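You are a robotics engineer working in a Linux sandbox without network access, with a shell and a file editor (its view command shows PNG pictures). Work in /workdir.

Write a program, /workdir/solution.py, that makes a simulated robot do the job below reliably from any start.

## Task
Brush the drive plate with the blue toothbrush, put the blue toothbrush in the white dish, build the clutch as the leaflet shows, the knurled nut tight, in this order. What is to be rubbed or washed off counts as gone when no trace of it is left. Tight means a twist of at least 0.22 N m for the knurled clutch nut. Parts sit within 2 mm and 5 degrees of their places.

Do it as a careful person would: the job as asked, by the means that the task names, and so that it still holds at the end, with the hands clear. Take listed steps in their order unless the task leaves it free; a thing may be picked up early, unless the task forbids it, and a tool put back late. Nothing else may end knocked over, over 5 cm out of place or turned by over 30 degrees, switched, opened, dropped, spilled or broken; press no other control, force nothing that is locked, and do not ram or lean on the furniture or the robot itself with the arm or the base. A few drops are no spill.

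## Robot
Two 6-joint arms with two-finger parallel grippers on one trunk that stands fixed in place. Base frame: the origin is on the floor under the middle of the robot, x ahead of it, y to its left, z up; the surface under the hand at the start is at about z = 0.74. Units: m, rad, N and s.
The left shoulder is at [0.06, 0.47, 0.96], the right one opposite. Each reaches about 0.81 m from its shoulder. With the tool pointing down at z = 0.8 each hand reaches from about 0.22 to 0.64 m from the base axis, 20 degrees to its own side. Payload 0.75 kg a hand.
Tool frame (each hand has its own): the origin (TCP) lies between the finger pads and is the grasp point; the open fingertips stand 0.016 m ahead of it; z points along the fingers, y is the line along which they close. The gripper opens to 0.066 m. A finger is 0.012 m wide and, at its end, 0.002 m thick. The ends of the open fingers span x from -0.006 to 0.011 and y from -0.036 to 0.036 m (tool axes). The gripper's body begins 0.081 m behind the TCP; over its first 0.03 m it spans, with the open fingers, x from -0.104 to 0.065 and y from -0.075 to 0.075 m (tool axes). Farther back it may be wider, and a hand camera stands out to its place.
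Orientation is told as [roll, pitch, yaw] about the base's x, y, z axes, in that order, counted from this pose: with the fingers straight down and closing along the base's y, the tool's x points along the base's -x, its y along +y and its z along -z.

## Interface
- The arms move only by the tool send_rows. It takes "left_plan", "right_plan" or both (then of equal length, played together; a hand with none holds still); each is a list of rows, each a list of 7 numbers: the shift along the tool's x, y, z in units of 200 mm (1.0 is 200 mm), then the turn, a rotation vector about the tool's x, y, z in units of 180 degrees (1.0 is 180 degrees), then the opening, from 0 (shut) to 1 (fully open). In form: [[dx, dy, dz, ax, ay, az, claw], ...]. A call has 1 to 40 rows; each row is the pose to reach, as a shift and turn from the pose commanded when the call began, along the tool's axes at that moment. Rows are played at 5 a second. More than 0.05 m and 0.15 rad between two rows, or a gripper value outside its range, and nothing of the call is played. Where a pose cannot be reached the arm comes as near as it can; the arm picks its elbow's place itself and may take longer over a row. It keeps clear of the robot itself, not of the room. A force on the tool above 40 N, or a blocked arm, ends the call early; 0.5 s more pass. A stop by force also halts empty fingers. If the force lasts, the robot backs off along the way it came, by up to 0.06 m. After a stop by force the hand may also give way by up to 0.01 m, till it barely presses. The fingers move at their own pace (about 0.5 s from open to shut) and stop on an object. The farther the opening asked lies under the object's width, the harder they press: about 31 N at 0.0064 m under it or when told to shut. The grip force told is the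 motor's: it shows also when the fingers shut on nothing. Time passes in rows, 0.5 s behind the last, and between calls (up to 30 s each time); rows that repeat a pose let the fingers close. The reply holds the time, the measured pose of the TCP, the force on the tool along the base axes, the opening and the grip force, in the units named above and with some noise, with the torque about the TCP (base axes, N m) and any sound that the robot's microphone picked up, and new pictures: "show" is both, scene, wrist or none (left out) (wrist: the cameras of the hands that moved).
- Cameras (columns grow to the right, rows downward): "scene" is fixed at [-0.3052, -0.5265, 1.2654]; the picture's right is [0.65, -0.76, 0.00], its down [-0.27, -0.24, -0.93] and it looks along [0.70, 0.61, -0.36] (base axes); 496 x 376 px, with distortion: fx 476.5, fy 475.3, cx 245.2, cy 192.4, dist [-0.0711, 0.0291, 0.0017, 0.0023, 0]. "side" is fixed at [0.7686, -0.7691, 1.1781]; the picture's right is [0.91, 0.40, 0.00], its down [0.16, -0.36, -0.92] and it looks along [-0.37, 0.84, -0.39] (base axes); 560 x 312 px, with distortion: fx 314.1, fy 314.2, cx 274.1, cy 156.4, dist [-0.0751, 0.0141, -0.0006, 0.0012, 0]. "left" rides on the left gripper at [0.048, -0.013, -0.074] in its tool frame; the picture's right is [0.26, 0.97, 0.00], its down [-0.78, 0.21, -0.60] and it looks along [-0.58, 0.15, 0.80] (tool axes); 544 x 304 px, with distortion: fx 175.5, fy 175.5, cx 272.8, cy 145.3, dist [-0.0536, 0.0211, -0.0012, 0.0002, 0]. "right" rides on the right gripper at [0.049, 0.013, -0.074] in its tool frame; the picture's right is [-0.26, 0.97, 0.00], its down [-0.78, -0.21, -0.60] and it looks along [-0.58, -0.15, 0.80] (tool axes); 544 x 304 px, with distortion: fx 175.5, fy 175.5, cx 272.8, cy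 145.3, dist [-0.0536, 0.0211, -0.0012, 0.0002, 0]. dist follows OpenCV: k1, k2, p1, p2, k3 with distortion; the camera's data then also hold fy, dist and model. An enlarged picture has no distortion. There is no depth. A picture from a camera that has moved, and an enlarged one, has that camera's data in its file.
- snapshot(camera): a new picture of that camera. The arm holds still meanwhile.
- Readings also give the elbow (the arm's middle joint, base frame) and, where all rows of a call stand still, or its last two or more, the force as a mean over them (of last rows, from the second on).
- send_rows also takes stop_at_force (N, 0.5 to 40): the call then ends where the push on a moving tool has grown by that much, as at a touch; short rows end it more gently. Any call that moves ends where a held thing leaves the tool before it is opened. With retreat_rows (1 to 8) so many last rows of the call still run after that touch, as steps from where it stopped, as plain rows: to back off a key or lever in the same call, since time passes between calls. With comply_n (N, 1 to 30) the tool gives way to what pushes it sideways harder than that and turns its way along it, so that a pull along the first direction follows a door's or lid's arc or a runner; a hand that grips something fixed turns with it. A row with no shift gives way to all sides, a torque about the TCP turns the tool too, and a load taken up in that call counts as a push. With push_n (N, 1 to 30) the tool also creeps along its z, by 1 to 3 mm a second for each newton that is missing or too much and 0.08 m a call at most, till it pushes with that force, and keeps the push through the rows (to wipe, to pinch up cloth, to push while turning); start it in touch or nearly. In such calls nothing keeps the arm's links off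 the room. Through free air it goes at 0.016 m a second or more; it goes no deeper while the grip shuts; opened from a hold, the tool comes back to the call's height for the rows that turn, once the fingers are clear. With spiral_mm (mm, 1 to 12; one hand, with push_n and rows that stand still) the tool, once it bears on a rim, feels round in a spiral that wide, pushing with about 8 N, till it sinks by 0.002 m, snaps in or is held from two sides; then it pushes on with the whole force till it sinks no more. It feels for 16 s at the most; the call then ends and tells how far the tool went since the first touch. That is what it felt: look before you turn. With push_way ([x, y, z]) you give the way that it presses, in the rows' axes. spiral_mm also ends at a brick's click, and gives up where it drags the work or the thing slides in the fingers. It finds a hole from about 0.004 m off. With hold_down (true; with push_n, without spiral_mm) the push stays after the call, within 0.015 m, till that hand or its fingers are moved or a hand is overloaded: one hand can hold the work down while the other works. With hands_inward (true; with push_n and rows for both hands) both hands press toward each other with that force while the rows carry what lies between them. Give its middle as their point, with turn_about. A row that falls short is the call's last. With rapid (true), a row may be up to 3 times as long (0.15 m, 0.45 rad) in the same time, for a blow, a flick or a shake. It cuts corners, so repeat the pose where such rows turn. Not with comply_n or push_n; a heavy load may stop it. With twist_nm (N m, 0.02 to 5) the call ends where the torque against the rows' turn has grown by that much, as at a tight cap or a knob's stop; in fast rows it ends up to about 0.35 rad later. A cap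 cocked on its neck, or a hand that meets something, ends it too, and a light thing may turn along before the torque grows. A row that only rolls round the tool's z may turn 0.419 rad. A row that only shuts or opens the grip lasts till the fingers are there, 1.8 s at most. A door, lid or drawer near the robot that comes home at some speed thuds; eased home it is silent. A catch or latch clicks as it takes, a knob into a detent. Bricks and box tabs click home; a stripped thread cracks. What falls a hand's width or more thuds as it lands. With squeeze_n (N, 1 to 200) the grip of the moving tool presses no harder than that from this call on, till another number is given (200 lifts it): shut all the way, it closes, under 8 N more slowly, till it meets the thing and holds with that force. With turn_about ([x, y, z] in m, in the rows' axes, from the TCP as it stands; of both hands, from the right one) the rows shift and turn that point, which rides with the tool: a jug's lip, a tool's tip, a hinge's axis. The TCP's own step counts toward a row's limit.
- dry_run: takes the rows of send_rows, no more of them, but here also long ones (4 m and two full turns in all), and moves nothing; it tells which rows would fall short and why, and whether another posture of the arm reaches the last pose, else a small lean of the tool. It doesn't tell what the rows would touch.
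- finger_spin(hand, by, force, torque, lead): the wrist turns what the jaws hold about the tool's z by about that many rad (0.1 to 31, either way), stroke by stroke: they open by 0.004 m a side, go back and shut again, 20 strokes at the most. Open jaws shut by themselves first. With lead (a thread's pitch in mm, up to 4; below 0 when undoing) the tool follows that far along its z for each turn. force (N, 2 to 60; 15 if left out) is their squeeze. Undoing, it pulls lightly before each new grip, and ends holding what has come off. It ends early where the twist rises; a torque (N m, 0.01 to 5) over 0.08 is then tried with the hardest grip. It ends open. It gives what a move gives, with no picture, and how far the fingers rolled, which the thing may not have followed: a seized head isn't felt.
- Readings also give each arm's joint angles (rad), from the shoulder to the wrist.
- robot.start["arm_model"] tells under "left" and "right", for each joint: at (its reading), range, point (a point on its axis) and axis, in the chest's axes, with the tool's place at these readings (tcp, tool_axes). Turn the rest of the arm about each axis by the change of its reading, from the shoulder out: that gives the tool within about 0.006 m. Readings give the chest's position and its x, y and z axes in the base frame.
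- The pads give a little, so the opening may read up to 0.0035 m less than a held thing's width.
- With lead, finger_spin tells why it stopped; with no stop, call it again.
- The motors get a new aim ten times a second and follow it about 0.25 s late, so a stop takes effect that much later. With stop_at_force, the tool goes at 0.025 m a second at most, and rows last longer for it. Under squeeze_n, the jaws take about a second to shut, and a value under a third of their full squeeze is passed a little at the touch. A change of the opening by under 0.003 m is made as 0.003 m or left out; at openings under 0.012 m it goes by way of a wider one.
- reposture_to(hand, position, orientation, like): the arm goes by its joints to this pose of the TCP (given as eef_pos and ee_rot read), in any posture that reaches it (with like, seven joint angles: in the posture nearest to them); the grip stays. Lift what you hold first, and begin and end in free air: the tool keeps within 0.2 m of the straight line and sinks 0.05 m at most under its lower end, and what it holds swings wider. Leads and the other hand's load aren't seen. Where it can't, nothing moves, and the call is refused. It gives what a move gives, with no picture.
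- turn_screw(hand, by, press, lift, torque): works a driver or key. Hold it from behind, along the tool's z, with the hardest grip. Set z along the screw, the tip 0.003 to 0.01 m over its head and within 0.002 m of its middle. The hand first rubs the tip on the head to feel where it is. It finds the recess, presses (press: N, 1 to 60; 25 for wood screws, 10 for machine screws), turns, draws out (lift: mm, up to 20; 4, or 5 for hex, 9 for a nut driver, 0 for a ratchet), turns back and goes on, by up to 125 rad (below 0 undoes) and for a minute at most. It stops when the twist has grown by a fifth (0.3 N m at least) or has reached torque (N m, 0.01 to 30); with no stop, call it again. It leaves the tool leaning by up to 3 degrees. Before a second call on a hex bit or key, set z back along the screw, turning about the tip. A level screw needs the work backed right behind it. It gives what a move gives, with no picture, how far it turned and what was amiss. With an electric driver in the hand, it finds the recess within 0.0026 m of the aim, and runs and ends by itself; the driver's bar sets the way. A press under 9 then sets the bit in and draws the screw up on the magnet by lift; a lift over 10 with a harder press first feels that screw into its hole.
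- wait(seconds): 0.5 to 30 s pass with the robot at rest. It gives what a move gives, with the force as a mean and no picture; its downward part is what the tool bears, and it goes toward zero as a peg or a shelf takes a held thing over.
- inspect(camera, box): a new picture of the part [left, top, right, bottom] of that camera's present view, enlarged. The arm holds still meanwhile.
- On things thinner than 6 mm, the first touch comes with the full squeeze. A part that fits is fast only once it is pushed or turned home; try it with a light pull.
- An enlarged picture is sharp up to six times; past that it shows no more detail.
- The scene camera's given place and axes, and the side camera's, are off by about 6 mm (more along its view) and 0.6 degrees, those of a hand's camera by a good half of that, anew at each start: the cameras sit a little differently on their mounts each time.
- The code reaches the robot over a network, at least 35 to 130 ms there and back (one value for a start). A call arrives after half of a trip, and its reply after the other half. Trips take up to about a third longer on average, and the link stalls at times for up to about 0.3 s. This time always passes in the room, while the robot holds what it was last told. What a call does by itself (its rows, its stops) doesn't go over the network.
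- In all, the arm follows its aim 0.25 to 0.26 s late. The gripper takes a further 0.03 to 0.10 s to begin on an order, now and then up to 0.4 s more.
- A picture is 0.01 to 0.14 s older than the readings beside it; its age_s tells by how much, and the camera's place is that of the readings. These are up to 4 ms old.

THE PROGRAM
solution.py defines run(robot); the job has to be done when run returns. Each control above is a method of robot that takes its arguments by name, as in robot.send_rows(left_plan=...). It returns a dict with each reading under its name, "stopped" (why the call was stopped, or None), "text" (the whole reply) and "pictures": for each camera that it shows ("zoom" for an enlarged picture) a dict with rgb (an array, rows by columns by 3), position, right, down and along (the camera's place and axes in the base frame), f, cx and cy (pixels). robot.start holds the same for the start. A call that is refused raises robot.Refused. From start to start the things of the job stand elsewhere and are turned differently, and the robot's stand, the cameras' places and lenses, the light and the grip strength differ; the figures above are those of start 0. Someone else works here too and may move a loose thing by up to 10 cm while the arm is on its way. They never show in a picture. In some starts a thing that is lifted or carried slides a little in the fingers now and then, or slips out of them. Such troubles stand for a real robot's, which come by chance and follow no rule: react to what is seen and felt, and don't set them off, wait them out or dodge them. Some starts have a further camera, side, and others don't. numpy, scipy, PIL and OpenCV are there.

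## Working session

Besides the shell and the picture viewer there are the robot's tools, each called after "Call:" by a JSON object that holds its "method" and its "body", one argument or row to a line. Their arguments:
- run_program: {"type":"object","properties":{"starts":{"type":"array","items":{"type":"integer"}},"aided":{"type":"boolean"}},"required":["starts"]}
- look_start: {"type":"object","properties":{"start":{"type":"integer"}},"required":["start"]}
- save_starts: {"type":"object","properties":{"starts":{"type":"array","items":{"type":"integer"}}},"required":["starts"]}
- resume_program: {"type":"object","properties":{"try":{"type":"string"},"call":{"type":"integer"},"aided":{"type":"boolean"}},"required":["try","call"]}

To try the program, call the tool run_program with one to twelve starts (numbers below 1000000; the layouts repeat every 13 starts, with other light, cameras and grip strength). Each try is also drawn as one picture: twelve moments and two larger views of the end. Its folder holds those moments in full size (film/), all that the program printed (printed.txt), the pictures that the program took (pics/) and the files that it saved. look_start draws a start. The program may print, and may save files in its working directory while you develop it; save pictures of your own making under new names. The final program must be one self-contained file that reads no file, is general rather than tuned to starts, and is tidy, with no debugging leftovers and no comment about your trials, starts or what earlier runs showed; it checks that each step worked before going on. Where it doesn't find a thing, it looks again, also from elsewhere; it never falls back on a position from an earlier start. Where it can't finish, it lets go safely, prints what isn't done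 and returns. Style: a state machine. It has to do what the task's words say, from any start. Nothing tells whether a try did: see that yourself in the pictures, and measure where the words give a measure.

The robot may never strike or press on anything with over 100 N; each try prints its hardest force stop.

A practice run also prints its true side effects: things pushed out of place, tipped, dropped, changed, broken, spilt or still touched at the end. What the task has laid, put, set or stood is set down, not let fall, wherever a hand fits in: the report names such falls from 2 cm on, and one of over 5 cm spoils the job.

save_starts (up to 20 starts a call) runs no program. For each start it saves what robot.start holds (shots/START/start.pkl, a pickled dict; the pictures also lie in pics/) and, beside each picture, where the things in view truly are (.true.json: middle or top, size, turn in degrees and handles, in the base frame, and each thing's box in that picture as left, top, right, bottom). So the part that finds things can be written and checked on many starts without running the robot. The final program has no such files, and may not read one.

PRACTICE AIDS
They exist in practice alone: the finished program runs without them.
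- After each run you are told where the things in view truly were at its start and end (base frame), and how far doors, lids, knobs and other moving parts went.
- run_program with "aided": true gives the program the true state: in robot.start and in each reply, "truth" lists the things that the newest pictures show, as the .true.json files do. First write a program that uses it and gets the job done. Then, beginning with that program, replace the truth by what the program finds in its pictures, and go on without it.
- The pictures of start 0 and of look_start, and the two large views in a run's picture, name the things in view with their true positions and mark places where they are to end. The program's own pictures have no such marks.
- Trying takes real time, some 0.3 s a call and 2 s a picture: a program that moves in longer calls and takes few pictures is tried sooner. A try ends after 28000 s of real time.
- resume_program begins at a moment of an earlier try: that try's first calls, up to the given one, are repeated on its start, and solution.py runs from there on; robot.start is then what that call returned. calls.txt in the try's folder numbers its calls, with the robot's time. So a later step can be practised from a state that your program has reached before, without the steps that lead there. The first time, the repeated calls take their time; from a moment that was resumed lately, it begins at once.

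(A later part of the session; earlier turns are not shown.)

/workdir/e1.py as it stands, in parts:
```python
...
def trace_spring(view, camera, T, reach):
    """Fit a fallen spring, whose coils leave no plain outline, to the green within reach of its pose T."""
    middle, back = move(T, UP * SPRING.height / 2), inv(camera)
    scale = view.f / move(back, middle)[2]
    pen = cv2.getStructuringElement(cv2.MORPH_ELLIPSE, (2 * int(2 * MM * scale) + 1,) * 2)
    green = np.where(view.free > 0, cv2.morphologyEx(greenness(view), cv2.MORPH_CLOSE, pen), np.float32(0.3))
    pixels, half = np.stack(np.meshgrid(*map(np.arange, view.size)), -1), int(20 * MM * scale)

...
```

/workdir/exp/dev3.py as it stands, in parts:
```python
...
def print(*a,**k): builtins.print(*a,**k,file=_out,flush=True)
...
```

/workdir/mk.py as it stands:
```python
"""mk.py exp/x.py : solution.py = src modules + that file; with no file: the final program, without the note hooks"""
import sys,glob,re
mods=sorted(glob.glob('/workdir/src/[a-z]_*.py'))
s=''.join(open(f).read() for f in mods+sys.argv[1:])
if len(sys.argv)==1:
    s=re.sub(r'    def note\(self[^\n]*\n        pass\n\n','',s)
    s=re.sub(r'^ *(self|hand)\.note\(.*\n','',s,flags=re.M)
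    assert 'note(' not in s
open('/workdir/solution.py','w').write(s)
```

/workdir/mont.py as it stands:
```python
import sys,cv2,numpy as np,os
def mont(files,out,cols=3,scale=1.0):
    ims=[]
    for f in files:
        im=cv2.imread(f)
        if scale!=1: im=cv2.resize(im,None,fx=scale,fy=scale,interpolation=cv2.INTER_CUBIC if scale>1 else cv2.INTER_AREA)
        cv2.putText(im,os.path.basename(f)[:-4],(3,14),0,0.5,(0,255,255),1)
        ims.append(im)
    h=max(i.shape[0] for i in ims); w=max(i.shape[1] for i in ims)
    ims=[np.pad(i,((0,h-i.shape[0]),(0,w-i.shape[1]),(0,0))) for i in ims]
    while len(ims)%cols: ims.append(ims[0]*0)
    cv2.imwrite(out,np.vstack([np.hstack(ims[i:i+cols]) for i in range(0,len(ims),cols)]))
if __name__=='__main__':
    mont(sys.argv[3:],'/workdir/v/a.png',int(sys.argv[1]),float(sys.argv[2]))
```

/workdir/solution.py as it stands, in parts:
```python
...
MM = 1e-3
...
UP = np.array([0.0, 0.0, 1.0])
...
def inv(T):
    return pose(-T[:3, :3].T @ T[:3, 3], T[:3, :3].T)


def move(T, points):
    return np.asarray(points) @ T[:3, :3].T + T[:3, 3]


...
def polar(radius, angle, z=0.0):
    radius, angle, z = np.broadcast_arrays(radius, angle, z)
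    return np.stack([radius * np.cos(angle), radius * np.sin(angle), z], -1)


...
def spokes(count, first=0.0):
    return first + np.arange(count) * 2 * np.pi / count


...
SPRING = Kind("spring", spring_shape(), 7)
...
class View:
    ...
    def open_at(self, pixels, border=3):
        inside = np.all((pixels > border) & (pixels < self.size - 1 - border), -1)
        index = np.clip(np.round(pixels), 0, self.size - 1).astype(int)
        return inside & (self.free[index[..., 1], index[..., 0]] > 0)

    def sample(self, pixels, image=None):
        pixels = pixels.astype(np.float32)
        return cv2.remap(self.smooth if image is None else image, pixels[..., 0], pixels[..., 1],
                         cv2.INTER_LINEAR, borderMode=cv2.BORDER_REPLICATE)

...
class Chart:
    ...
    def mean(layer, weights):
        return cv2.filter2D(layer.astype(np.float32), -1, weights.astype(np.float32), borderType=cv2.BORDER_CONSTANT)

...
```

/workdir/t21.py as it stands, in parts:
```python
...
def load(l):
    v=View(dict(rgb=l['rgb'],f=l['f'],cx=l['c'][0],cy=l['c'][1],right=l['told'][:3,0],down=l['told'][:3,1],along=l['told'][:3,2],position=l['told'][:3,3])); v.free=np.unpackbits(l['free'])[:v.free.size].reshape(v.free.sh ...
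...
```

```bash
cd /workdir && cat t50.py t53.py t54.py t21.py; cat exp/dev3.py exp/top.py
```

```text
# lying spring on the plate in 049_start305
import json,pickle,sys,time
exec(open('lib.py').read())
np.set_printoptions(precision=2,suppress=True,linewidth=170)
from mock import Mock
def view_of(n):
    p=json.load(open(f'runs/049_start305/pics/{n}_zoom.json')); p['rgb']=cv2.imread(f'runs/049_start305/pics/{n}_zoom.png')[:,:,::-1].copy(); return View(p)
def world305():
    w=World(); jig=Thing(JIG,flat(.47,.12,TABLE)); pl=Thing(PLATE,jig.T@flat(0,0,52.4*MM,KEY),TABLE+52.4*MM); pl.fitted=True
    w.things=[jig,pl,Thing(LEAFLET,flat(.66,.12,TABLE)@pose(axes=rot([0,.436,0])))]
    for k in (1,2,5):
        s=Thing(SPRING,flat(*move(pl.T,HOLES[k])[:2],TABLE+55.4*MM),TABLE+55.4*MM); s.fitted=True; w.things.append(s)
    w.ground=np.array([[.25,-.45],[.7,-.45],[.7,.55],[.25,.55]])
    return w,pl
class H(Hand):
    def doubt(s,*a): return scatter(1*MM,.3*DEG)
    def camera(s,v): return s.cam
    def view(s,*a): return True
    def picture(s,*a): return s.v
def hand305(n):
    w,pl=world305(); h=H(Mock(6),'left',w); h.calibration=h; v=view_of(n)
    fit=locate(v,PLATE.shape,inv(v.told)@pl.T,scatter(10*MM,np.array([2,2,4])*DEG)); fit=locate(v,PLATE.shape,fit.T,scatter(2*MM,np.array([1,1,2])*DEG))
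    h.v,h.cam=v,pl.T@inv(fit.T); return w,pl,h,fit
if __name__=='__main__':
  for n in (562,565,569,572,575):
    w,pl,h,fit=hand305(n)
    s=Thing(SPRING,flat(*move(pl.T,HOLES[6])[:2],TABLE+55.4*MM),None); w.things.append(s)
    ok=h.recognise(s); print(n,'plate %.2f'%fit.share,ok,(s.middle-UP*TABLE)*1e3,'axis',s.T[:3,2],s.level)
    P=Planner(w)
    for g in grips_for(s)[:5]:
        T=s.T@g.T; print('   strain %.1f'%h.strain(T),'fingers %.1f'%(1e3*w.clearance(move(T,finger_points(g.opening))+UP*.5*MM,[s],4*MM)),'body %.1f'%(1e3*w.clearance(move(T,BODY))),'cost %.1f'%P.taking(h,s,g))
from t50 import *
ims=[]
def draw(v,T,txt):
    im=v.rgb[:,:,::-1].copy(); px=v.pixels(move(T,SPRING.points)); cv2.polylines(im,[cv2.convexHull(px.astype(np.int32))],True,(0,255,255)); cv2.putText(im,txt,(5,20),0,.6,(0,255,255)); ims.append(im)
for n in (562,565,569,572,575,578):
    w,pl,h,fit=hand305(n); v=h.v; mask_fingers(v,66*MM,h.mount)
    s=Thing(SPRING,flat(*move(pl.T,HOLES[6])[:2],TABLE+55.4*MM,h.bearing(pl.middle)+np.pi)@ON_SIDE,None); w.things.append(s)
    for o in w.all(SPRING):
        if o.fitted: mask(v,move(inv(h.cam),o.points))
    t=time.time(); f=trace_spring(v,h.cam,s.T,42*MM); s.T=h.cam@f.T; w.bed(s,h.cam[:3,3]); f2=trace_spring(v,h.cam,s.T,6*MM); s.T=h.cam@f2.T
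    print(n,'%.2f %.2f'%(f.share,f2.share),(s.middle-UP*TABLE)*1e3,s.T[:3,2],'%.1fs'%(time.time()-t)); draw(v,f2.T,'%d %.2f'%(n,f2.share))
# upright springs taken for lying ones
from t21 import load
import glob
for f in sorted(glob.glob('runs/048*/log.pkl')):
    D=pickle.load(open(f,'rb'))['log']; row=[]
    for l in D:
        if l['tag']=='sight_spring' and l.get('by')=='recognise':
            v=load(l); T=l['cam']@l['Ts'][0]; g=trace_spring(v,l['cam'],flat(*T[:3,3])@ON_SIDE,24*MM); row.append('%.2f/%.2f'%(l['share'],g.share))
    print(f,*row); draw(v,g.T,row[-1])
while len(ims)%3: ims.append(ims[0]*0)
cv2.imwrite('v/a.png',np.vstack([np.hstack([cv2.resize(i,(544,304)) for i in ims[k:k+3]]) for k in range(0,len(ims),3)]))
from t50 import *
from mock import JIGS
rng=np.random.default_rng(int(sys.argv[1])); res=[]
for it in range(int(sys.argv[2])):
    lay=int(rng.integers(13)); m=Mock(lay); w=World(); jig=Thing(JIG,flat(*JIGS[lay],TABLE)); pl=Thing(PLATE,jig.T@flat(0,0,52.4*MM,KEY),TABLE+52.4*MM); pl.fitted=True
    w.things=[jig,pl,Thing(LEAFLET,flat(JIGS[lay][0]+.19,JIGS[lay][1],TABLE)@pose(axes=rot([0,.436,0])))]
    K={'spring cover':COVER,'knurled clutch nut':NUT,'brush dish':DISH,'brush rest':BRUSH_REST,'friction disc':DISC_REST,'steel disc':DISC_REST}; pts=[]
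    for t in m.truth:
        c=t.get('centre',t.get('top'))
        if t['name'] in K: w.things.append(Thing(K[t['name']],flat(c[0],c[1],TABLE,t['yaw']*DEG+(np.pi/2 if K[t['name']] is DISH else 0))))
        if t['name'] in K or t['name'] in('clutch spring','drive plate'): pts.append(c[:2])
    w.ground=np.vstack([t.points[:,:2] for t in w.things if t.kind is not LEAFLET]+pts)
    order=rng.permutation(7); n=int(rng.integers(7))
    for k in order[:n]:
        s=Thing(SPRING,flat(*move(pl.T,HOLES[k])[:2],TABLE+55.4*MM),TABLE+55.4*MM); s.fitted=True; w.things.append(s)
    L,R=Hand(m,'left',w),Hand(m,'right',w); P=Planner(w); onplate=sys.argv[3]=='p'
    while True:
        yaw=rng.uniform(-np.pi,np.pi)
        p=move(pl.T,HOLES[order[n]]+UP*FACE)+polar(rng.uniform(12,18)*MM,yaw)+np.r_[rng.normal(0,2*MM,2),0] if onplate else np.r_[rng.uniform(.25,.68),rng.uniform(-.3,.55),TABLE]
        if abs(wrap(yaw-L.bearing(p)))<np.pi/2: yaw+=np.pi
        s=Thing(SPRING,flat(*p,yaw)@ON_SIDE,p[2])
        if (length((p-pl.middle)[:2])<55*MM if onplate else cv2.pointPolygonTest(outline_of(w.ground),tuple(p[:2].tolist()),False)>0) and w.clearance(s.points+UP*.3*MM)>0: break
    w.things.append(s); t=time.time()
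    seats=[flat(*hole[:2],TABLE+55.4*MM,yaw) for hole in move(pl.T,HOLES[order[n:]]) for yaw in HEADINGS]
    placing=P.placing(L,s,seats,20*MM); g,_,c=P.best(L,s,placing); on=lambda moved,most:P.best(L,moved,placing,most)[2]
    out=[P.shift(h,s,L,on,c-3) if c>4 else (None,None,np.inf) for h in (L,R)]
    print(lay,n,'r%.0f'%(length((p-pl.middle)[:2])*1e3),'skew %.0f'%(wrap(yaw-np.arctan2(*(p-pl.middle)[1::-1]),np.pi)/DEG),'direct %.1f'%c,*['| %.1f'%cc+(' g%.0f w%.0f up%.0f'%(gg.cost,gg.width*1e3,pp[2,2]) if gg else '') for gg,pp,cc in out],'%.1fs'%(time.time()-t),flush=True)
    res.append(min(c,out[0][2],out[1][2]))
print('feasible',np.isfinite(res).mean())
# multi-posture recognition of dropped discs on logged pictures
from lib import *
import pickle,sys,time
np.set_printoptions(precision=1,suppress=True,linewidth=190)
def load(l):
    v=View(dict(rgb=l['rgb'],f=l['f'],cx=l['c'][0],cy=l['c'][1],right=l['told'][:3,0],down=l['told'][:3,1],along=l['told'][:3,2],position=l['told'][:3,3])); v.free=np.unpackbits(l['free'])[:v.free.size].reshape(v.free.shape); return v
if __name__=='__main__':
  for run,idx,jig in (('032_start64',(79,80,108,110),(.521,.224)),('032_start53',(71,),(.618,.068)),('031_start43',(73,75,127),None)):
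    D=pickle.load(open(f'runs/{run}/log.pkl','rb'))['log']
    for i in idx:
        l=D[i]; kind=STEEL if 'steel' in l['tag'] else FRICTION; v=load(l); prior=l.get('prior',D[i-1].get('prior')); back=inv(l['cam'])
        hid=[(JIG.shape,back@flat(*jig,TABLE))] if jig else []
        th=Thing(kind,prior,None); out=[]; t=time.time()
        for lean in np.r_[[[0,0,0]],polar(.2,spokes(6)),polar(.4,spokes(10))]:
            th.T=pose(prior[:3,3],rot(lean)@flat(0,0,0,yaw_of(prior))[:3,:3]); f=locate(v,kind.shape,back@th.T,th.spread(12*MM,3*DEG)+scatter(.5*MM,.3*DEG),hid); out.append((f.share,l['cam']@f.T))
        s,T=max(out,key=lambda o:o[0]); th.T=T; f=locate(v,kind.shape,back@T,th.spread(4*MM,np.pi)+scatter(.5*MM,.3*DEG),hid); T=l['cam']@f.T
        print(run,i,' '.join('%.0f'%(o[0]*100) for o in out),'-> %.2f'%f.share,(T[:3,3]-UP*TABLE)*1e3,'%.0f'%(tilt_of(T)/DEG),'%.1fs'%(time.time()-t))

import re, pickle, time, builtins, traceback, sys
np.set_printoptions(precision=2,suppress=True,linewidth=170)
_out=open('out.txt','w')
def print(*a,**k): builtins.print(*a,**k,file=_out,flush=True)
NAMES={FRICTION:'friction disc',STEEL:'steel disc',PLATE:'drive plate',COVER:'spring cover',NUT:'knurled clutch nut',SPRING:'clutch spring',BRUSH:'blue toothbrush',BRUSH_REST:'brush rest',DISH:'brush dish'}
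def truth(reply,name):
    t=reply.get('truth',[]); t=t if isinstance(t,list) else t['things']
    return [x for x in t if x['name']==name]
def mm(T): return np.r_[T[:3,3]*1e3,rotvec(T)/DEG]
def desc(arm,T): return 't%2.0f h%4.0f s%.3f'%(tilt_of(T)/DEG,wrap(np.arctan2(-T[0,1],T[1,1])-arm.bearing(T[:3,3]))/DEG,arm.chain.stretch(inv(arm.base)@T))
LOG=[]; MOVES=[]; TROUBLES=[]; BaseHand=Hand
class Spy:
    """keeps the truth of the last picture"""
    opening=None
    def __init__(s,r): s.r=r; s.start=r.start; s.last={}; s.Refused=r.Refused
    def inspect(s,**k): s.last=s.r.inspect(**k); return s.last
    def __getattr__(s,n): return getattr(s.r,n)
class Hand(BaseHand):
    def read(self,reply):
        super().read(reply)
        odd=[l for l in reply.get('text','').split('\n') if l and not re.fullmatch(r'stops so far: \d+(, the hardest at \d+ N)?',l) and not l.startswith(('time','left_','right_','chest','left joints','right joints'))]
        if odd and reply is not self.robot.start: print('   TEXT',' | '.join(odd)[:200])
    def send(s,route,learn=None,**o):
        lag=s.lag.copy(); ok=super().send(route,learn,**o); MOVES.append(dict(hand=s.name,route=np.array(route),q=s.q,side=s.side.copy(),lag=lag,learn=learn,ok=ok,held=s.held and s.held.kind.name,force=s.force,aim=s.aim,t=s.reply['time'],by=sys._getframe(2).f_code.co_name)); return ok
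    def keep(s,tag,v,items=(),**more):
        im=v.rgb[:,:,::-1].copy()
        for sh,T,col in items:
            _,px,_,w,_=v.outline(sh,T)
            for u in px[w>0][::2]: cv2.circle(im,tuple(np.round(u*16).astype(int)),10,col,-1,cv2.LINE_AA,4)
        cv2.imwrite('d%03d_%s.jpg'%(len(LOG),tag.replace(' ','')),im)
        LOG.append(dict(tag=tag,hand=s.name,rgb=v.rgb,f=v.f,c=v.centre,told=v.told,q=v.q,width=s.width,M=s.mount,cam=s.camera(v),Ts=[i[1] for i in items],free=np.packbits(v.free),truth=s.robot.last.get('truth'),**more))
    def true(s,kind,T):
        ts=truth(s.robot.last,NAMES.get(kind,'-')); c=move(T,UP*kind.height/2)
        if not ts: return ''
        t=min(ts,key=lambda t:length(np.array(t.get('centre',t.get('top')))-c)); p=np.array(t.get('centre',t.get('top')))
        return 'T(%d,%d,%d) d%s y%d/%d t%s'%(*np.round((p-UP*TABLE)*1e3),np.round((c-p)*1e3).astype(int),t['yaw'],round(yaw_of(T)/DEG),t.get('tilt'))
    def note(s,what,*a):
        if what in('sight','hold'):
            v,kind,fit,T,*w=a; s.keep(what+'_'+kind.name,v,[(kind.shape,fit.T,(0,255,255))],prior=T,by=sys._getframe(2).f_code.co_name,share=fit.share)
            print('  %d %s %s %.2f %d'%(len(LOG)-1,what,kind.name,fit.share,fit.count),np.round(mm(inv(T)@s.camera(v)@fit.T),1),'w%.1f wide %.2f'%(s.width*1e3,w[0].share) if what=='hold' else '',s.true(kind,s.camera(v)@fit.T))
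        elif what=='disc': print('  disc',a[0]*1e3,'yaw %.1f dip %.1f'%(a[1]/DEG,tilt_of(a[2])/DEG),s.force)
        elif what=='rub': print(' %.1f:%.1f/%.0f/%.0fN'%(a[0]*1e3,a[2]*1e3,a[1]*1e3,s.force[2]),end='')
        elif what=='mount': s.keep('mount',a[0],[(a[1],a[2].T,(0,255,255))]); print('  mount %.2f'%a[2].share,step_of(inv(s.told_mount)@inv(a[2].T))[:3]*1e3)
        elif what=='tint': print('  tint',' '.join('%3.0f'%(x*1e3) for x in a[0]))
        else: print('  '+what,*[np.round(np.array(x)*1e3,1) for x in a],s.force,'w%.1f'%(s.width*1e3))
    def take(s,thing,grip):
        print('  grip',s.name,desc(s,thing.T@grip.T),'w%.0f'%(grip.width*1e3),'flush'*grip.flush); super().take(thing,grip)
class Dev(Job):
    def note(s,trouble):
        if not isinstance(trouble,Mishap): print(traceback.format_exc())
        TROUBLES.append(str(trouble))
        if TROUBLES[-6:].count(TROUBLES[-1])>=(2 if 'to be found' in TROUBLES[-1] else 5) and 'slipped' not in TROUBLES[-1]: raise KeyboardInterrupt
    def scan(s,hand,*a,**k):
        shots=super().scan(hand,*a,**k)
        for _,v in shots: hand.keep('survey',v)
        return shots
    def take_stock(s,shots):
        r=super().take_stock(shots); print('  stock',r,' '.join('%s(%d,%d)'%(t.kind.name[:6],*(t.T[:2,3]*1e3)) for t in s.world.things)); return r
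def _traced(name):
    f=getattr(Job,name)
    def g(s,*a):
        print('\n=='[name not in('rub','inspect_plate'):],name,'t=%.0f'%max(h.reply['time'] for h in s.hands),'cpu %.0f'%time.process_time(),s.step[0].name if name in('take_part','fit_part') else ''); return f(s,*a)
    setattr(Dev,name,g)
for _n in 'right_brush coax_disc clear_jig recover give_up finish calibrate_left calibrate_right survey take_brush turn_plate rub inspect_plate stow take_part fit_part check_seat tighten shift search put_down'.split(): _traced(_n)
_best=Planner.best
def _b(s,*a):
    r=_best(s,*a)
    if sys._getframe(1).f_code.co_name=='take_part': print('  cost %.1f'%r[2],end='')
    return r
Planner.best=_b
_stroke,_turns,_place=Planner.stroke,Planner.turns,Planner.place_for
def _s(s,hand,plate,angle,grasp):
    T,half,cost=_stroke(s,hand,plate,angle,grasp)
    if T is not None and sys._getframe(1).f_code.co_name=='rub': B=inv(plate.T)@T@inv(grasp); p=move(B,BRISTLES); a=np.arctan2(p[1],p[0]); print('  stroke want %.0f at %.0f r%.0f skew %.0f half %.0f rubcost %.1f'%(wrap(angle)/DEG,a/DEG,length(p[:2])*1e3,wrap(yaw_of(B)-a-np.pi/2,np.pi)/DEG,half*1e3,cost),desc(hand,T))
    return T,half,cost
def _t(s,hand,nut):
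    g,a,b=_turns(s,hand,nut); print('  turns tilt %.0f range %.0f'%(tilt_of(g)/DEG,(a-b)/DEG)); return g,a,b
def _p(s,hand,places,rise):
    p=_place(s,hand,places,rise); print('  place',p is not None and desc(hand,p@hand.grasp)); return p
Planner.stroke,Planner.turns,Planner.place_for=_s,_t,_p
def run(robot):
    j=Dev(Spy(robot))
    try: j.run()
    except BaseException: print(traceback.format_exc())
    finally: pickle.dump(dict(log=LOG,moves=MOVES,errors={a.name:a.errors for a in j.hands},start=robot.start),open('log.pkl','wb'))
_shift=Planner.shift
def _sh(s,hand,thing,user,onward,limit=np.inf):
    t=time.process_time(); g,p,c=_shift(s,hand,thing,user,onward,limit); print('  shiftplan',hand.name,thing.kind.name,'c %.1f'%c,p is not None and ('(%d,%d) lean %.0f'%(*(p[:2,3]*1e3),tilt_of(p)/DEG),desc(hand,p@g.T)),'cpu %.0f'%(time.process_time()-t)); return g,p,c
Planner.shift=_sh
_coax=Planner.coaxing
def _c(s,hand,disc):
    g=_coax(s,hand,disc); print('  coax',g and (desc(hand,s.world.one(JIG).T@g.T),'open %.0f'%(g.opening*1e3))); return g
Planner.coaxing=_c
# ---- no brushing; springs are let go askew on the plate
import os
RNG=np.random.default_rng(int.from_bytes(os.urandom(4),'little'))
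Dev.brush=lambda s:s.begin(s.build)
LEFT=[4]
def _springs(s):
    return [(*np.round((np.array(t['centre'])-UP*TABLE)*1e3).astype(int).tolist(),t['yaw'],t.get('tilt')) for t in truth(s.left.robot.last,'clutch spring')]
def _fs(s,place):
    hand,plate=s.left,s.world.one(PLATE)
    if LEFT[0] and RNG.random()<.5:
        hole=move(plate.T,(inv(plate.T)@place)[:3,3]*[1,1,0]+UP*FACE); out=np.arctan2(*(hole-plate.middle)[1::-1])
        for k in range(60):
            a=out+RNG.choice([-1,1])*RNG.uniform(60,150)*DEG; tilt=RNG.uniform(33,40)*DEG
            T=pose(hole+polar(4*MM,a)+UP*(.6*MM+SPRING.radius*np.sin(tilt)),rot(polar(tilt,a+np.pi/2)))@flat(0,0,0,yaw_of(place))
            G=T@hand.grasp
            if s.planner.cost(hand,G,hand.width+9*MM,20*MM,hand.held)<7 and s.world.clearance(move(T,SPRING.points)+UP*MM)>0:
                LEFT[0]-=1; print('  TOPPLE toward %.0f'%(wrap(a-out)/DEG),desc(hand,G))
                hand.travel(shifted(G,UP*20*MM)); hand.need(hand.poise(shifted(G,UP*3*MM))); hand.slide(G,2*MM)
                return place
    return Job.fit_spring(s,place)
Dev.fit_spring=_fs
_build=Job.build
def _b2(s):
    if s.step[0] is COVER or max(h.reply['time'] for h in s.hands)>1750:
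        s.left.view(s.world.one(PLATE).middle,.2); s.left.keep('end',s.left.picture(s.world.one(PLATE).points,20*MM)); print('  END',_springs(s))
        return s.begin(s.finish)
    return _build(s)
Dev.build=_b2
_run=run
def run(robot):
    if robot.start['time']<100: return _run(robot)
    for k in range(2):
        r=robot.inspect(camera='left',box=[200,60,380,160]) if k==0 else robot.snapshot(camera='left')
        print(r['text']); print(truth(r,'clutch spring'))
    R=Rotation.from_euler('xyz',r['left_ee_rot']).as_matrix()@FINGERS_DOWN; up=R.T@UP
    robot.send_rows(left_plan=[[*(up*z/.2).tolist(),0,0,0,0] for z in(.006,.012,.018,.024,.024)])
    r=robot.inspect(camera='left',box=[200,60,380,160]); print(r['text']); print(truth(r,'clutch spring'))
    r=robot.snapshot(camera='left')
```

```bash
cd /workdir && python3 e1.py && cp solution.py bak/dev_last.py && python3 mk.py exp/dev3.py && cat > t56.py <<'EOF'
from t50 import *
from t21 import load
import glob
D=pickle.load(open('runs/050_start105/log.pkl','rb'))['log']; l=D[91]; v=load(l); cam=l['cam']; T=l['prior']
print(l['tag'],l['by'],l['share'],v.f,v.size)
f=trace_spring(v,cam,T,6*MM); print('share',f.share)
middle=move(T,UP*SPRING.height/2); scale=v.f/move(inv(cam),middle)[2]; print('scale px/mm',scale*MM)
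pen = cv2.getStructuringElement(cv2.MORPH_ELLIPSE, (2 * int(2 * MM * scale) + 1,) * 2)
g=greenness(v); gc=cv2.morphologyEx(g,cv2.MORPH_CLOSE,pen)
im=v.rgb[:,:,::-1].copy()
for P,c in ((inv(cam)@T,(0,0,255)),(f.T,(0,255,255))):
    cv2.polylines(im,[cv2.convexHull(v.pixels(move(P,SPRING.points)).astype(np.int32))],True,c)
cv2.imwrite('v/a.png',np.hstack([im,np.dstack([(g*255).astype(np.uint8)]*3),np.dstack([(gc*255).astype(np.uint8)]*3)]))
def val(v,T):
    pixels = v.pixels(move(T, polar(4.8 * MM, spokes(16), np.linspace(4, 22, 4)[:, None] * MM)))
    green = v.sample(pixels, greenness(v))[v.open_at(pixels)]
    return green.mean() if len(green) else np.nan
for f in sorted(glob.glob('runs/0[345]*/log.pkl')):
    try: D=pickle.load(open(f,'rb'))['log']
    except Exception: continue
    R=[(round(float(val(load(l),l['Ts'][0])),2),i,l.get('by')[:4]) for i,l in enumerate(D) if l['tag']=='sight_spring' and l['share']>.5]
    if len(R): print(f[5:-8],len(R),sorted(R)[:3])
EOF
timeout 120 python3 t56.py
```

```text
sight_spring reach 0.4895031452178955 1022.1 [544 307]
share 0.9124904274940491
scale px/mm 8.850993919630756
031_start40 23 [(0.94, 119, 'sits'), (0.95, 112, 'sits'), (0.95, 139, 'take')]
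031_start42 21 [(0.65, 155, 'take'), (0.7, 160, 'sits'), (0.78, 141, 'take')]
031_start45 21 [(0.97, 96, 'sits'), (0.98, 135, 'take'), (0.99, 91, 'take')]
032_start53 31 [(0.85, 140, 'sits'), (0.9, 147, 'sits'), (0.91, 126, 'sits')]
032_start57 21 [(1.0, 98, 'reco'), (1.0, 99, 'take'), (1.0, 104, 'sits')]
032_start61 21 [(0.94, 108, 'sits'), (0.97, 103, 'take'), (0.99, 102, 'reco')]
033_start54 16 [(0.0, 115, 'reco'), (0.0, 117, 'reco'), (0.0, 118, 'take')]
034_start66 24 [(0.21, 202, 'sits'), (0.61, 204, 'sits'), (0.95, 170, 'sits')]
034_start67 23 [(0.94, 149, 'reco'), (0.97, 108, 'sits'), (0.97, 150, 'take')]
034_start77 21 [(1.0, 101, 'reco'), (1.0, 102, 'take'), (1.0, 108, 'sits')]
036_start78 21 [(0.88, 115, 'sits'), (0.93, 123, 'sits'), (0.99, 109, 'reac')]
036_start85 21 [(0.93, 111, 'sits'), (0.99, 103, 'sits'), (0.99, 135, 'sits')]
036_start88 21 [(0.82, 140, 'reac'), (0.98, 122, 'sits'), (0.98, 132, 'reac')]
040_start81 21 [(0.9, 167, 'sits'), (0.93, 119, 'sits'), (0.96, 113, 'reac')]
040_start82 21 [(0.93, 114, 'sits'), (0.95, 98, 'sits'), (0.98, 92, 'reac')]
040_start84 21 [(0.92, 136, 'reac'), (0.99, 100, 'sits'), (0.99, 126, 'reac')]
040_start89 21 [(0.99, 131, 'reac'), (1.0, 96, 'reco'), (1.0, 97, 'reac')]
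041_start79 24 [(0.16, 158, 'sits'), (0.5, 160, 'sits'), (0.92, 126, 'sits')]
041_start83 21 [(0.99, 112, 'sits'), (1.0, 97, 'reco'), (1.0, 98, 'reac')]
041_start86 21 [(0.96, 104, 'sits'), (0.97, 145, 'reco'), (0.98, 98, 'reac')]
041_start87 21 [(0.92, 166, 'sits'), (0.97, 159, 'reco'), (0.97, 160, 'reac')]
042_start101 23 [(0.0, 100, 'reco'), (0.0, 101, 'reco'), (0.0, 102, 'reco')]
042_start91 19 [(0.0, 96, 'reco'), (0.0, 97, 'reco'), (0.0, 99, 'reco')]
042_start93 22 [(0.0, 105, 'reco'), (0.0, 127, 'reco'), (0.0, 131, 'reco')]
048_start79 23 [(0.16, 126, 'sits'), (0.93, 94, 'sits'), (0.93, 110, 'sits')]
048_start81 21 [(0.8, 144, 'sits'), (0.95, 96, 'sits'), (0.96, 90, 'reac')]
048_start83 21 [(0.99, 64, 'reco'), (0.99, 79, 'sits'), (0.99, 80, 'reco')]
048_start85 21 [(0.68, 78, 'sits'), (0.95, 86, 'sits'), (0.99, 79, 'reco')]
050_start104 34 [(0.0, 92, 'sits'), (0.0, 103, 'reco'), (0.0, 104, 'reco')]
050_start105 14 [(0.95, 95, 'reco'), (0.95, 99, 'reco'), (0.96, 92, 'reco')]
050_start110 29 [(0.0, 141, 'reco'), (0.83, 109, 'reco'), (0.91, 95, 'reco')]
050_start111 33 [(0.31, 138, 'sits'), (0.55, 148, 'sits'), (0.63, 77, 'sits')]
050_start112 28 [(0.12, 139, 'sits'), (0.32, 81, 'sits'), (0.38, 143, 'sits')]
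```

View /workdir/v/a.png

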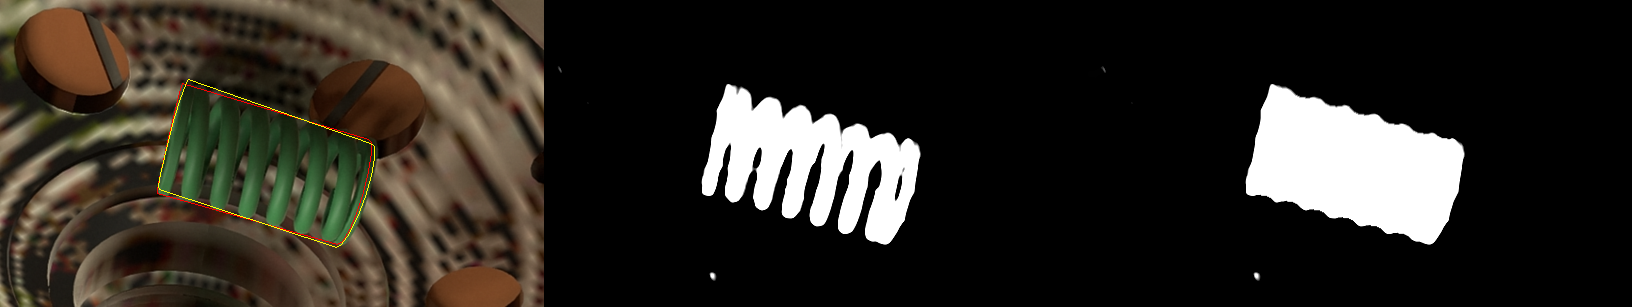

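```bash
cd /workdir && sed -n 312,385p src/m_job.py
```

```text
        self.cleared = True
        return self.begin(self.build)

    def take_part(self):
        """Take the next part, the farthest first. What the left hand cannot use as it lies is moved first."""
        hand = self.left
        part = max(self.loose(self.step[0]),
                   key=lambda part: (part.level is None) + length(part.middle - hand.chain.shoulder))
        near = length((part.middle - hand.chain.shoulder)[:2]) < hand.REACH
        part = self.find(hand if near else self.right, part)
        seats = sorted(self.seats(), key=lambda seat: abs(yaw_of(inv(seat) @ part.T)))
        for seat in seats:
            if part.sits_in(seat):
                self.seating = part, seat
                return self.check_seat
        placing = self.planner.placing(hand, part, *self.places(part))
        grip, _, cost = self.planner.best(hand, part, placing) if near else (None, None, np.inf)
        in_line = abs(yaw_of(inv(seats[0]) @ part.T)) < 4.5 * DEG
        if self.round_shaft(part) and (cost == np.inf or in_line and self.coaxings < 3):
            self.seating = part, seats[0]
            return self.coax_disc
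        limit = cost - 3 * (1 + part.moves)
        if limit < 1 or not self.shift(
                part, hand, lambda moved, most: self.planner.best(hand, moved, placing, most)[2], limit):
            self.take(hand, part, grip)
        self.misfits = self.coaxings = 0
        return self.build

    def coax_disc(self):
        """Draw a disc that hangs on the hub's edge over it, so that it drops into its seat."""
        hand, grip = self.use(self.left), self.planner.coaxing(self.left, self.seating[0])
        self.coaxings += 1 if grip else 3
        if grip:
            hand.reach(self.world.one(JIG), grip, 22 * MM)
            hand.grip(grip.width, 5)
            hand.release(grip.width + 6 * MM, 57 * MM)
        return self.check_seat

    def fit_part(self):
        hand, kind, part = self.use(self.left), self.step[0], self.left.held
        part.T = hand.tool @ inv(hand.grasp)
        places, rise = self.places(part)
        place = self.planner.place_for(hand, places, rise)
        self.misfits += 1
        if place is None or self.misfits > 3:
            self.put_down(hand)
            part.known = False
            return self.build
        if not self.round_shaft(part):
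            hand.travel(shifted(place, UP * rise) @ hand.grasp)
            hand.check_hold(2)
        fit = self.fit_disc if kind in DISCS else self.fit_spring if kind is SPRING else self.fit_on_shaft
        self.seating = part, fit(place)
        hand.release(hand.width + (5 if kind in DISCS else 9) * MM, 57 * MM if kind in DISCS else 38 * MM)
        return self.check_seat

    def line_up(self, base, place, rim):
        """Hold the part just over the rim that it has to pass, and see both from there.
        `place` gives the part's pose at a height, from the pose of its base."""
        hand = self.left
        hand.need(hand.poise(place(rim + 4 * MM) @ hand.grasp, inv(hand.grasp)[:3, 3]))
        hand.check_hold(1)
        hand.sight(base, 0.7 * MM, 0.4 * DEG)
        hand.need(hand.poise(place(rim + 4 * MM) @ hand.grasp, inv(hand.grasp)[:3, 3]))

    def fit_disc(self, place):
        """The inner finger stops on the hub, so the disc goes on with its far side low and drops the rest."""
        hand, jig, height = self.left, self.world.one(JIG), self.step[1]
        yaw = yaw_of(inv(jig.T) @ place)

        def dipped(lift):
            """The disc's pose, dipped as far as its seat allows, and the stud behind the inner finger.
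            In the hand, a disc looks a little farther from the camera than it is."""
            tips, fingers = (move(hand.grasp, finger_points(hand.width + 2 * MM, back)) for back in (0, 60 * MM))
```

```bash
cd /workdir && python3 mont.py 4 0.7 runs/033_start54/d115* runs/033_start54/d118* runs/042_start101/d100* runs/042_start91/d096* runs/042_start93/d105* runs/034_start66/d202* runs/041_start79/d158* runs/048_start79/d126* runs/050_start112/d139* runs/050_start112/d081* runs/050_start111/d138* runs/050_start104/d092*; grep -A3 -E '^  (202) ' runs/034_start66/out.txt; grep -A3 -E '^  (158) ' runs/041_start79/out.txt;  grep -A3 -E '^  (126) ' runs/048_start79/out.txt; grep -A3 -E '^  (139|81) ' runs/050_start112/out.txt; grep -A3 -E '^  (138) ' runs/050_start111/out.txt
```

```text
  202 sight spring 0.95 17 [-0.1  0.6 -0.5  0.2  0.1  0. ]  T(648,45,66) d[-2 -3  0] y-55/-75 t0
  203 sight drive plate 0.81 123 [-0.3  0.   0.3  0.1 -0.  -0.1]  T(620,70,69) d[-2 -2  1] y-90/-90 t0
  204 sight spring 0.98 58 [-0.1  0.5 -0.6  0.   0.1  0. ]  T(648,45,66) d[-2 -3  0] y-55/-75 t0
== take_part t=1951 cpu 131 spring
  158 sight spring 1.00 17 [ 0.1  0.9 -0.1 -0.3  0.2  0. ]  T(649,45,66) d[-2 -3  0] y-58/-75 t0
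  159 sight drive plate 0.81 120 [-0.3  0.1  0.1  0.1 -0.   0. ]  T(620,70,69) d[-2 -2  0] y-89/-90 t0
  160 sight spring 0.98 46 [ 0.3  1.  -0.4 -0.1  0.7  0. ]  T(649,45,66) d[-1 -3  0] y-58/-75 t0
== take_part t=1612 cpu 55 spring
  126 sight spring 1.00 31 [-0.4  0.2  0.3  0.3  0.2  0. ]  T(649,44,66) d[-2 -3  0] y162/-105 t0
== take_part t=1108 cpu 67 spring
  127 sight spring 0.90 72 [-1.1 -0.2 -0.6  0.  -0.  -0. ]  T(409,363,11) d[-1 -1 -1] y-124/0 t0
  cost 7.1== shift t=1117 cpu 67 
  81 sight spring 0.53 35 [-10.3   3.3  -3.6   0.8  -1.2  -0.3]  T(498,78,64) d[10  5 -2] y90/0 t90
Trouble: the spring does not sit in its place.
== recover t=675 cpu 74 
== take_part t=677 cpu 74 spring
--
  139 sight spring 0.52 26 [-23.4   7.3  -1.6  -1.8  -1.8   2.1]  T(498,78,64) d[35 22  1] y-77/-103 t90
  140 sight drive plate 0.50 107 [-0.2 -0.4  0.1 -0.1  0.1 -0.1]  T(520,120,69) d[ 2 -2  0] y-88/-89 t0
  141 sight spring 0.42 26 [-1.7 -7.3 -2.5  0.7 -1.5 -0.1]  T(498,78,64) d[15  5  0] y-77/-105 t90
  142 sight drive plate 0.61 123 [-0.  -0.8 -0.4 -0.1  0.   0.1]  T(520,120,69) d[ 1 -3  0] y-88/-89 t0
  138 sight spring 0.63 38 [  4.7 -10.1  -2.8  -0.   -1.8  -0.4]  T(548,137,64) d[-6 -8 -1] y28/-120 t89
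Trouble: the spring does not sit in its place.
== recover t=1217 cpu 74 
== take_part t=1220 cpu 74 spring
```

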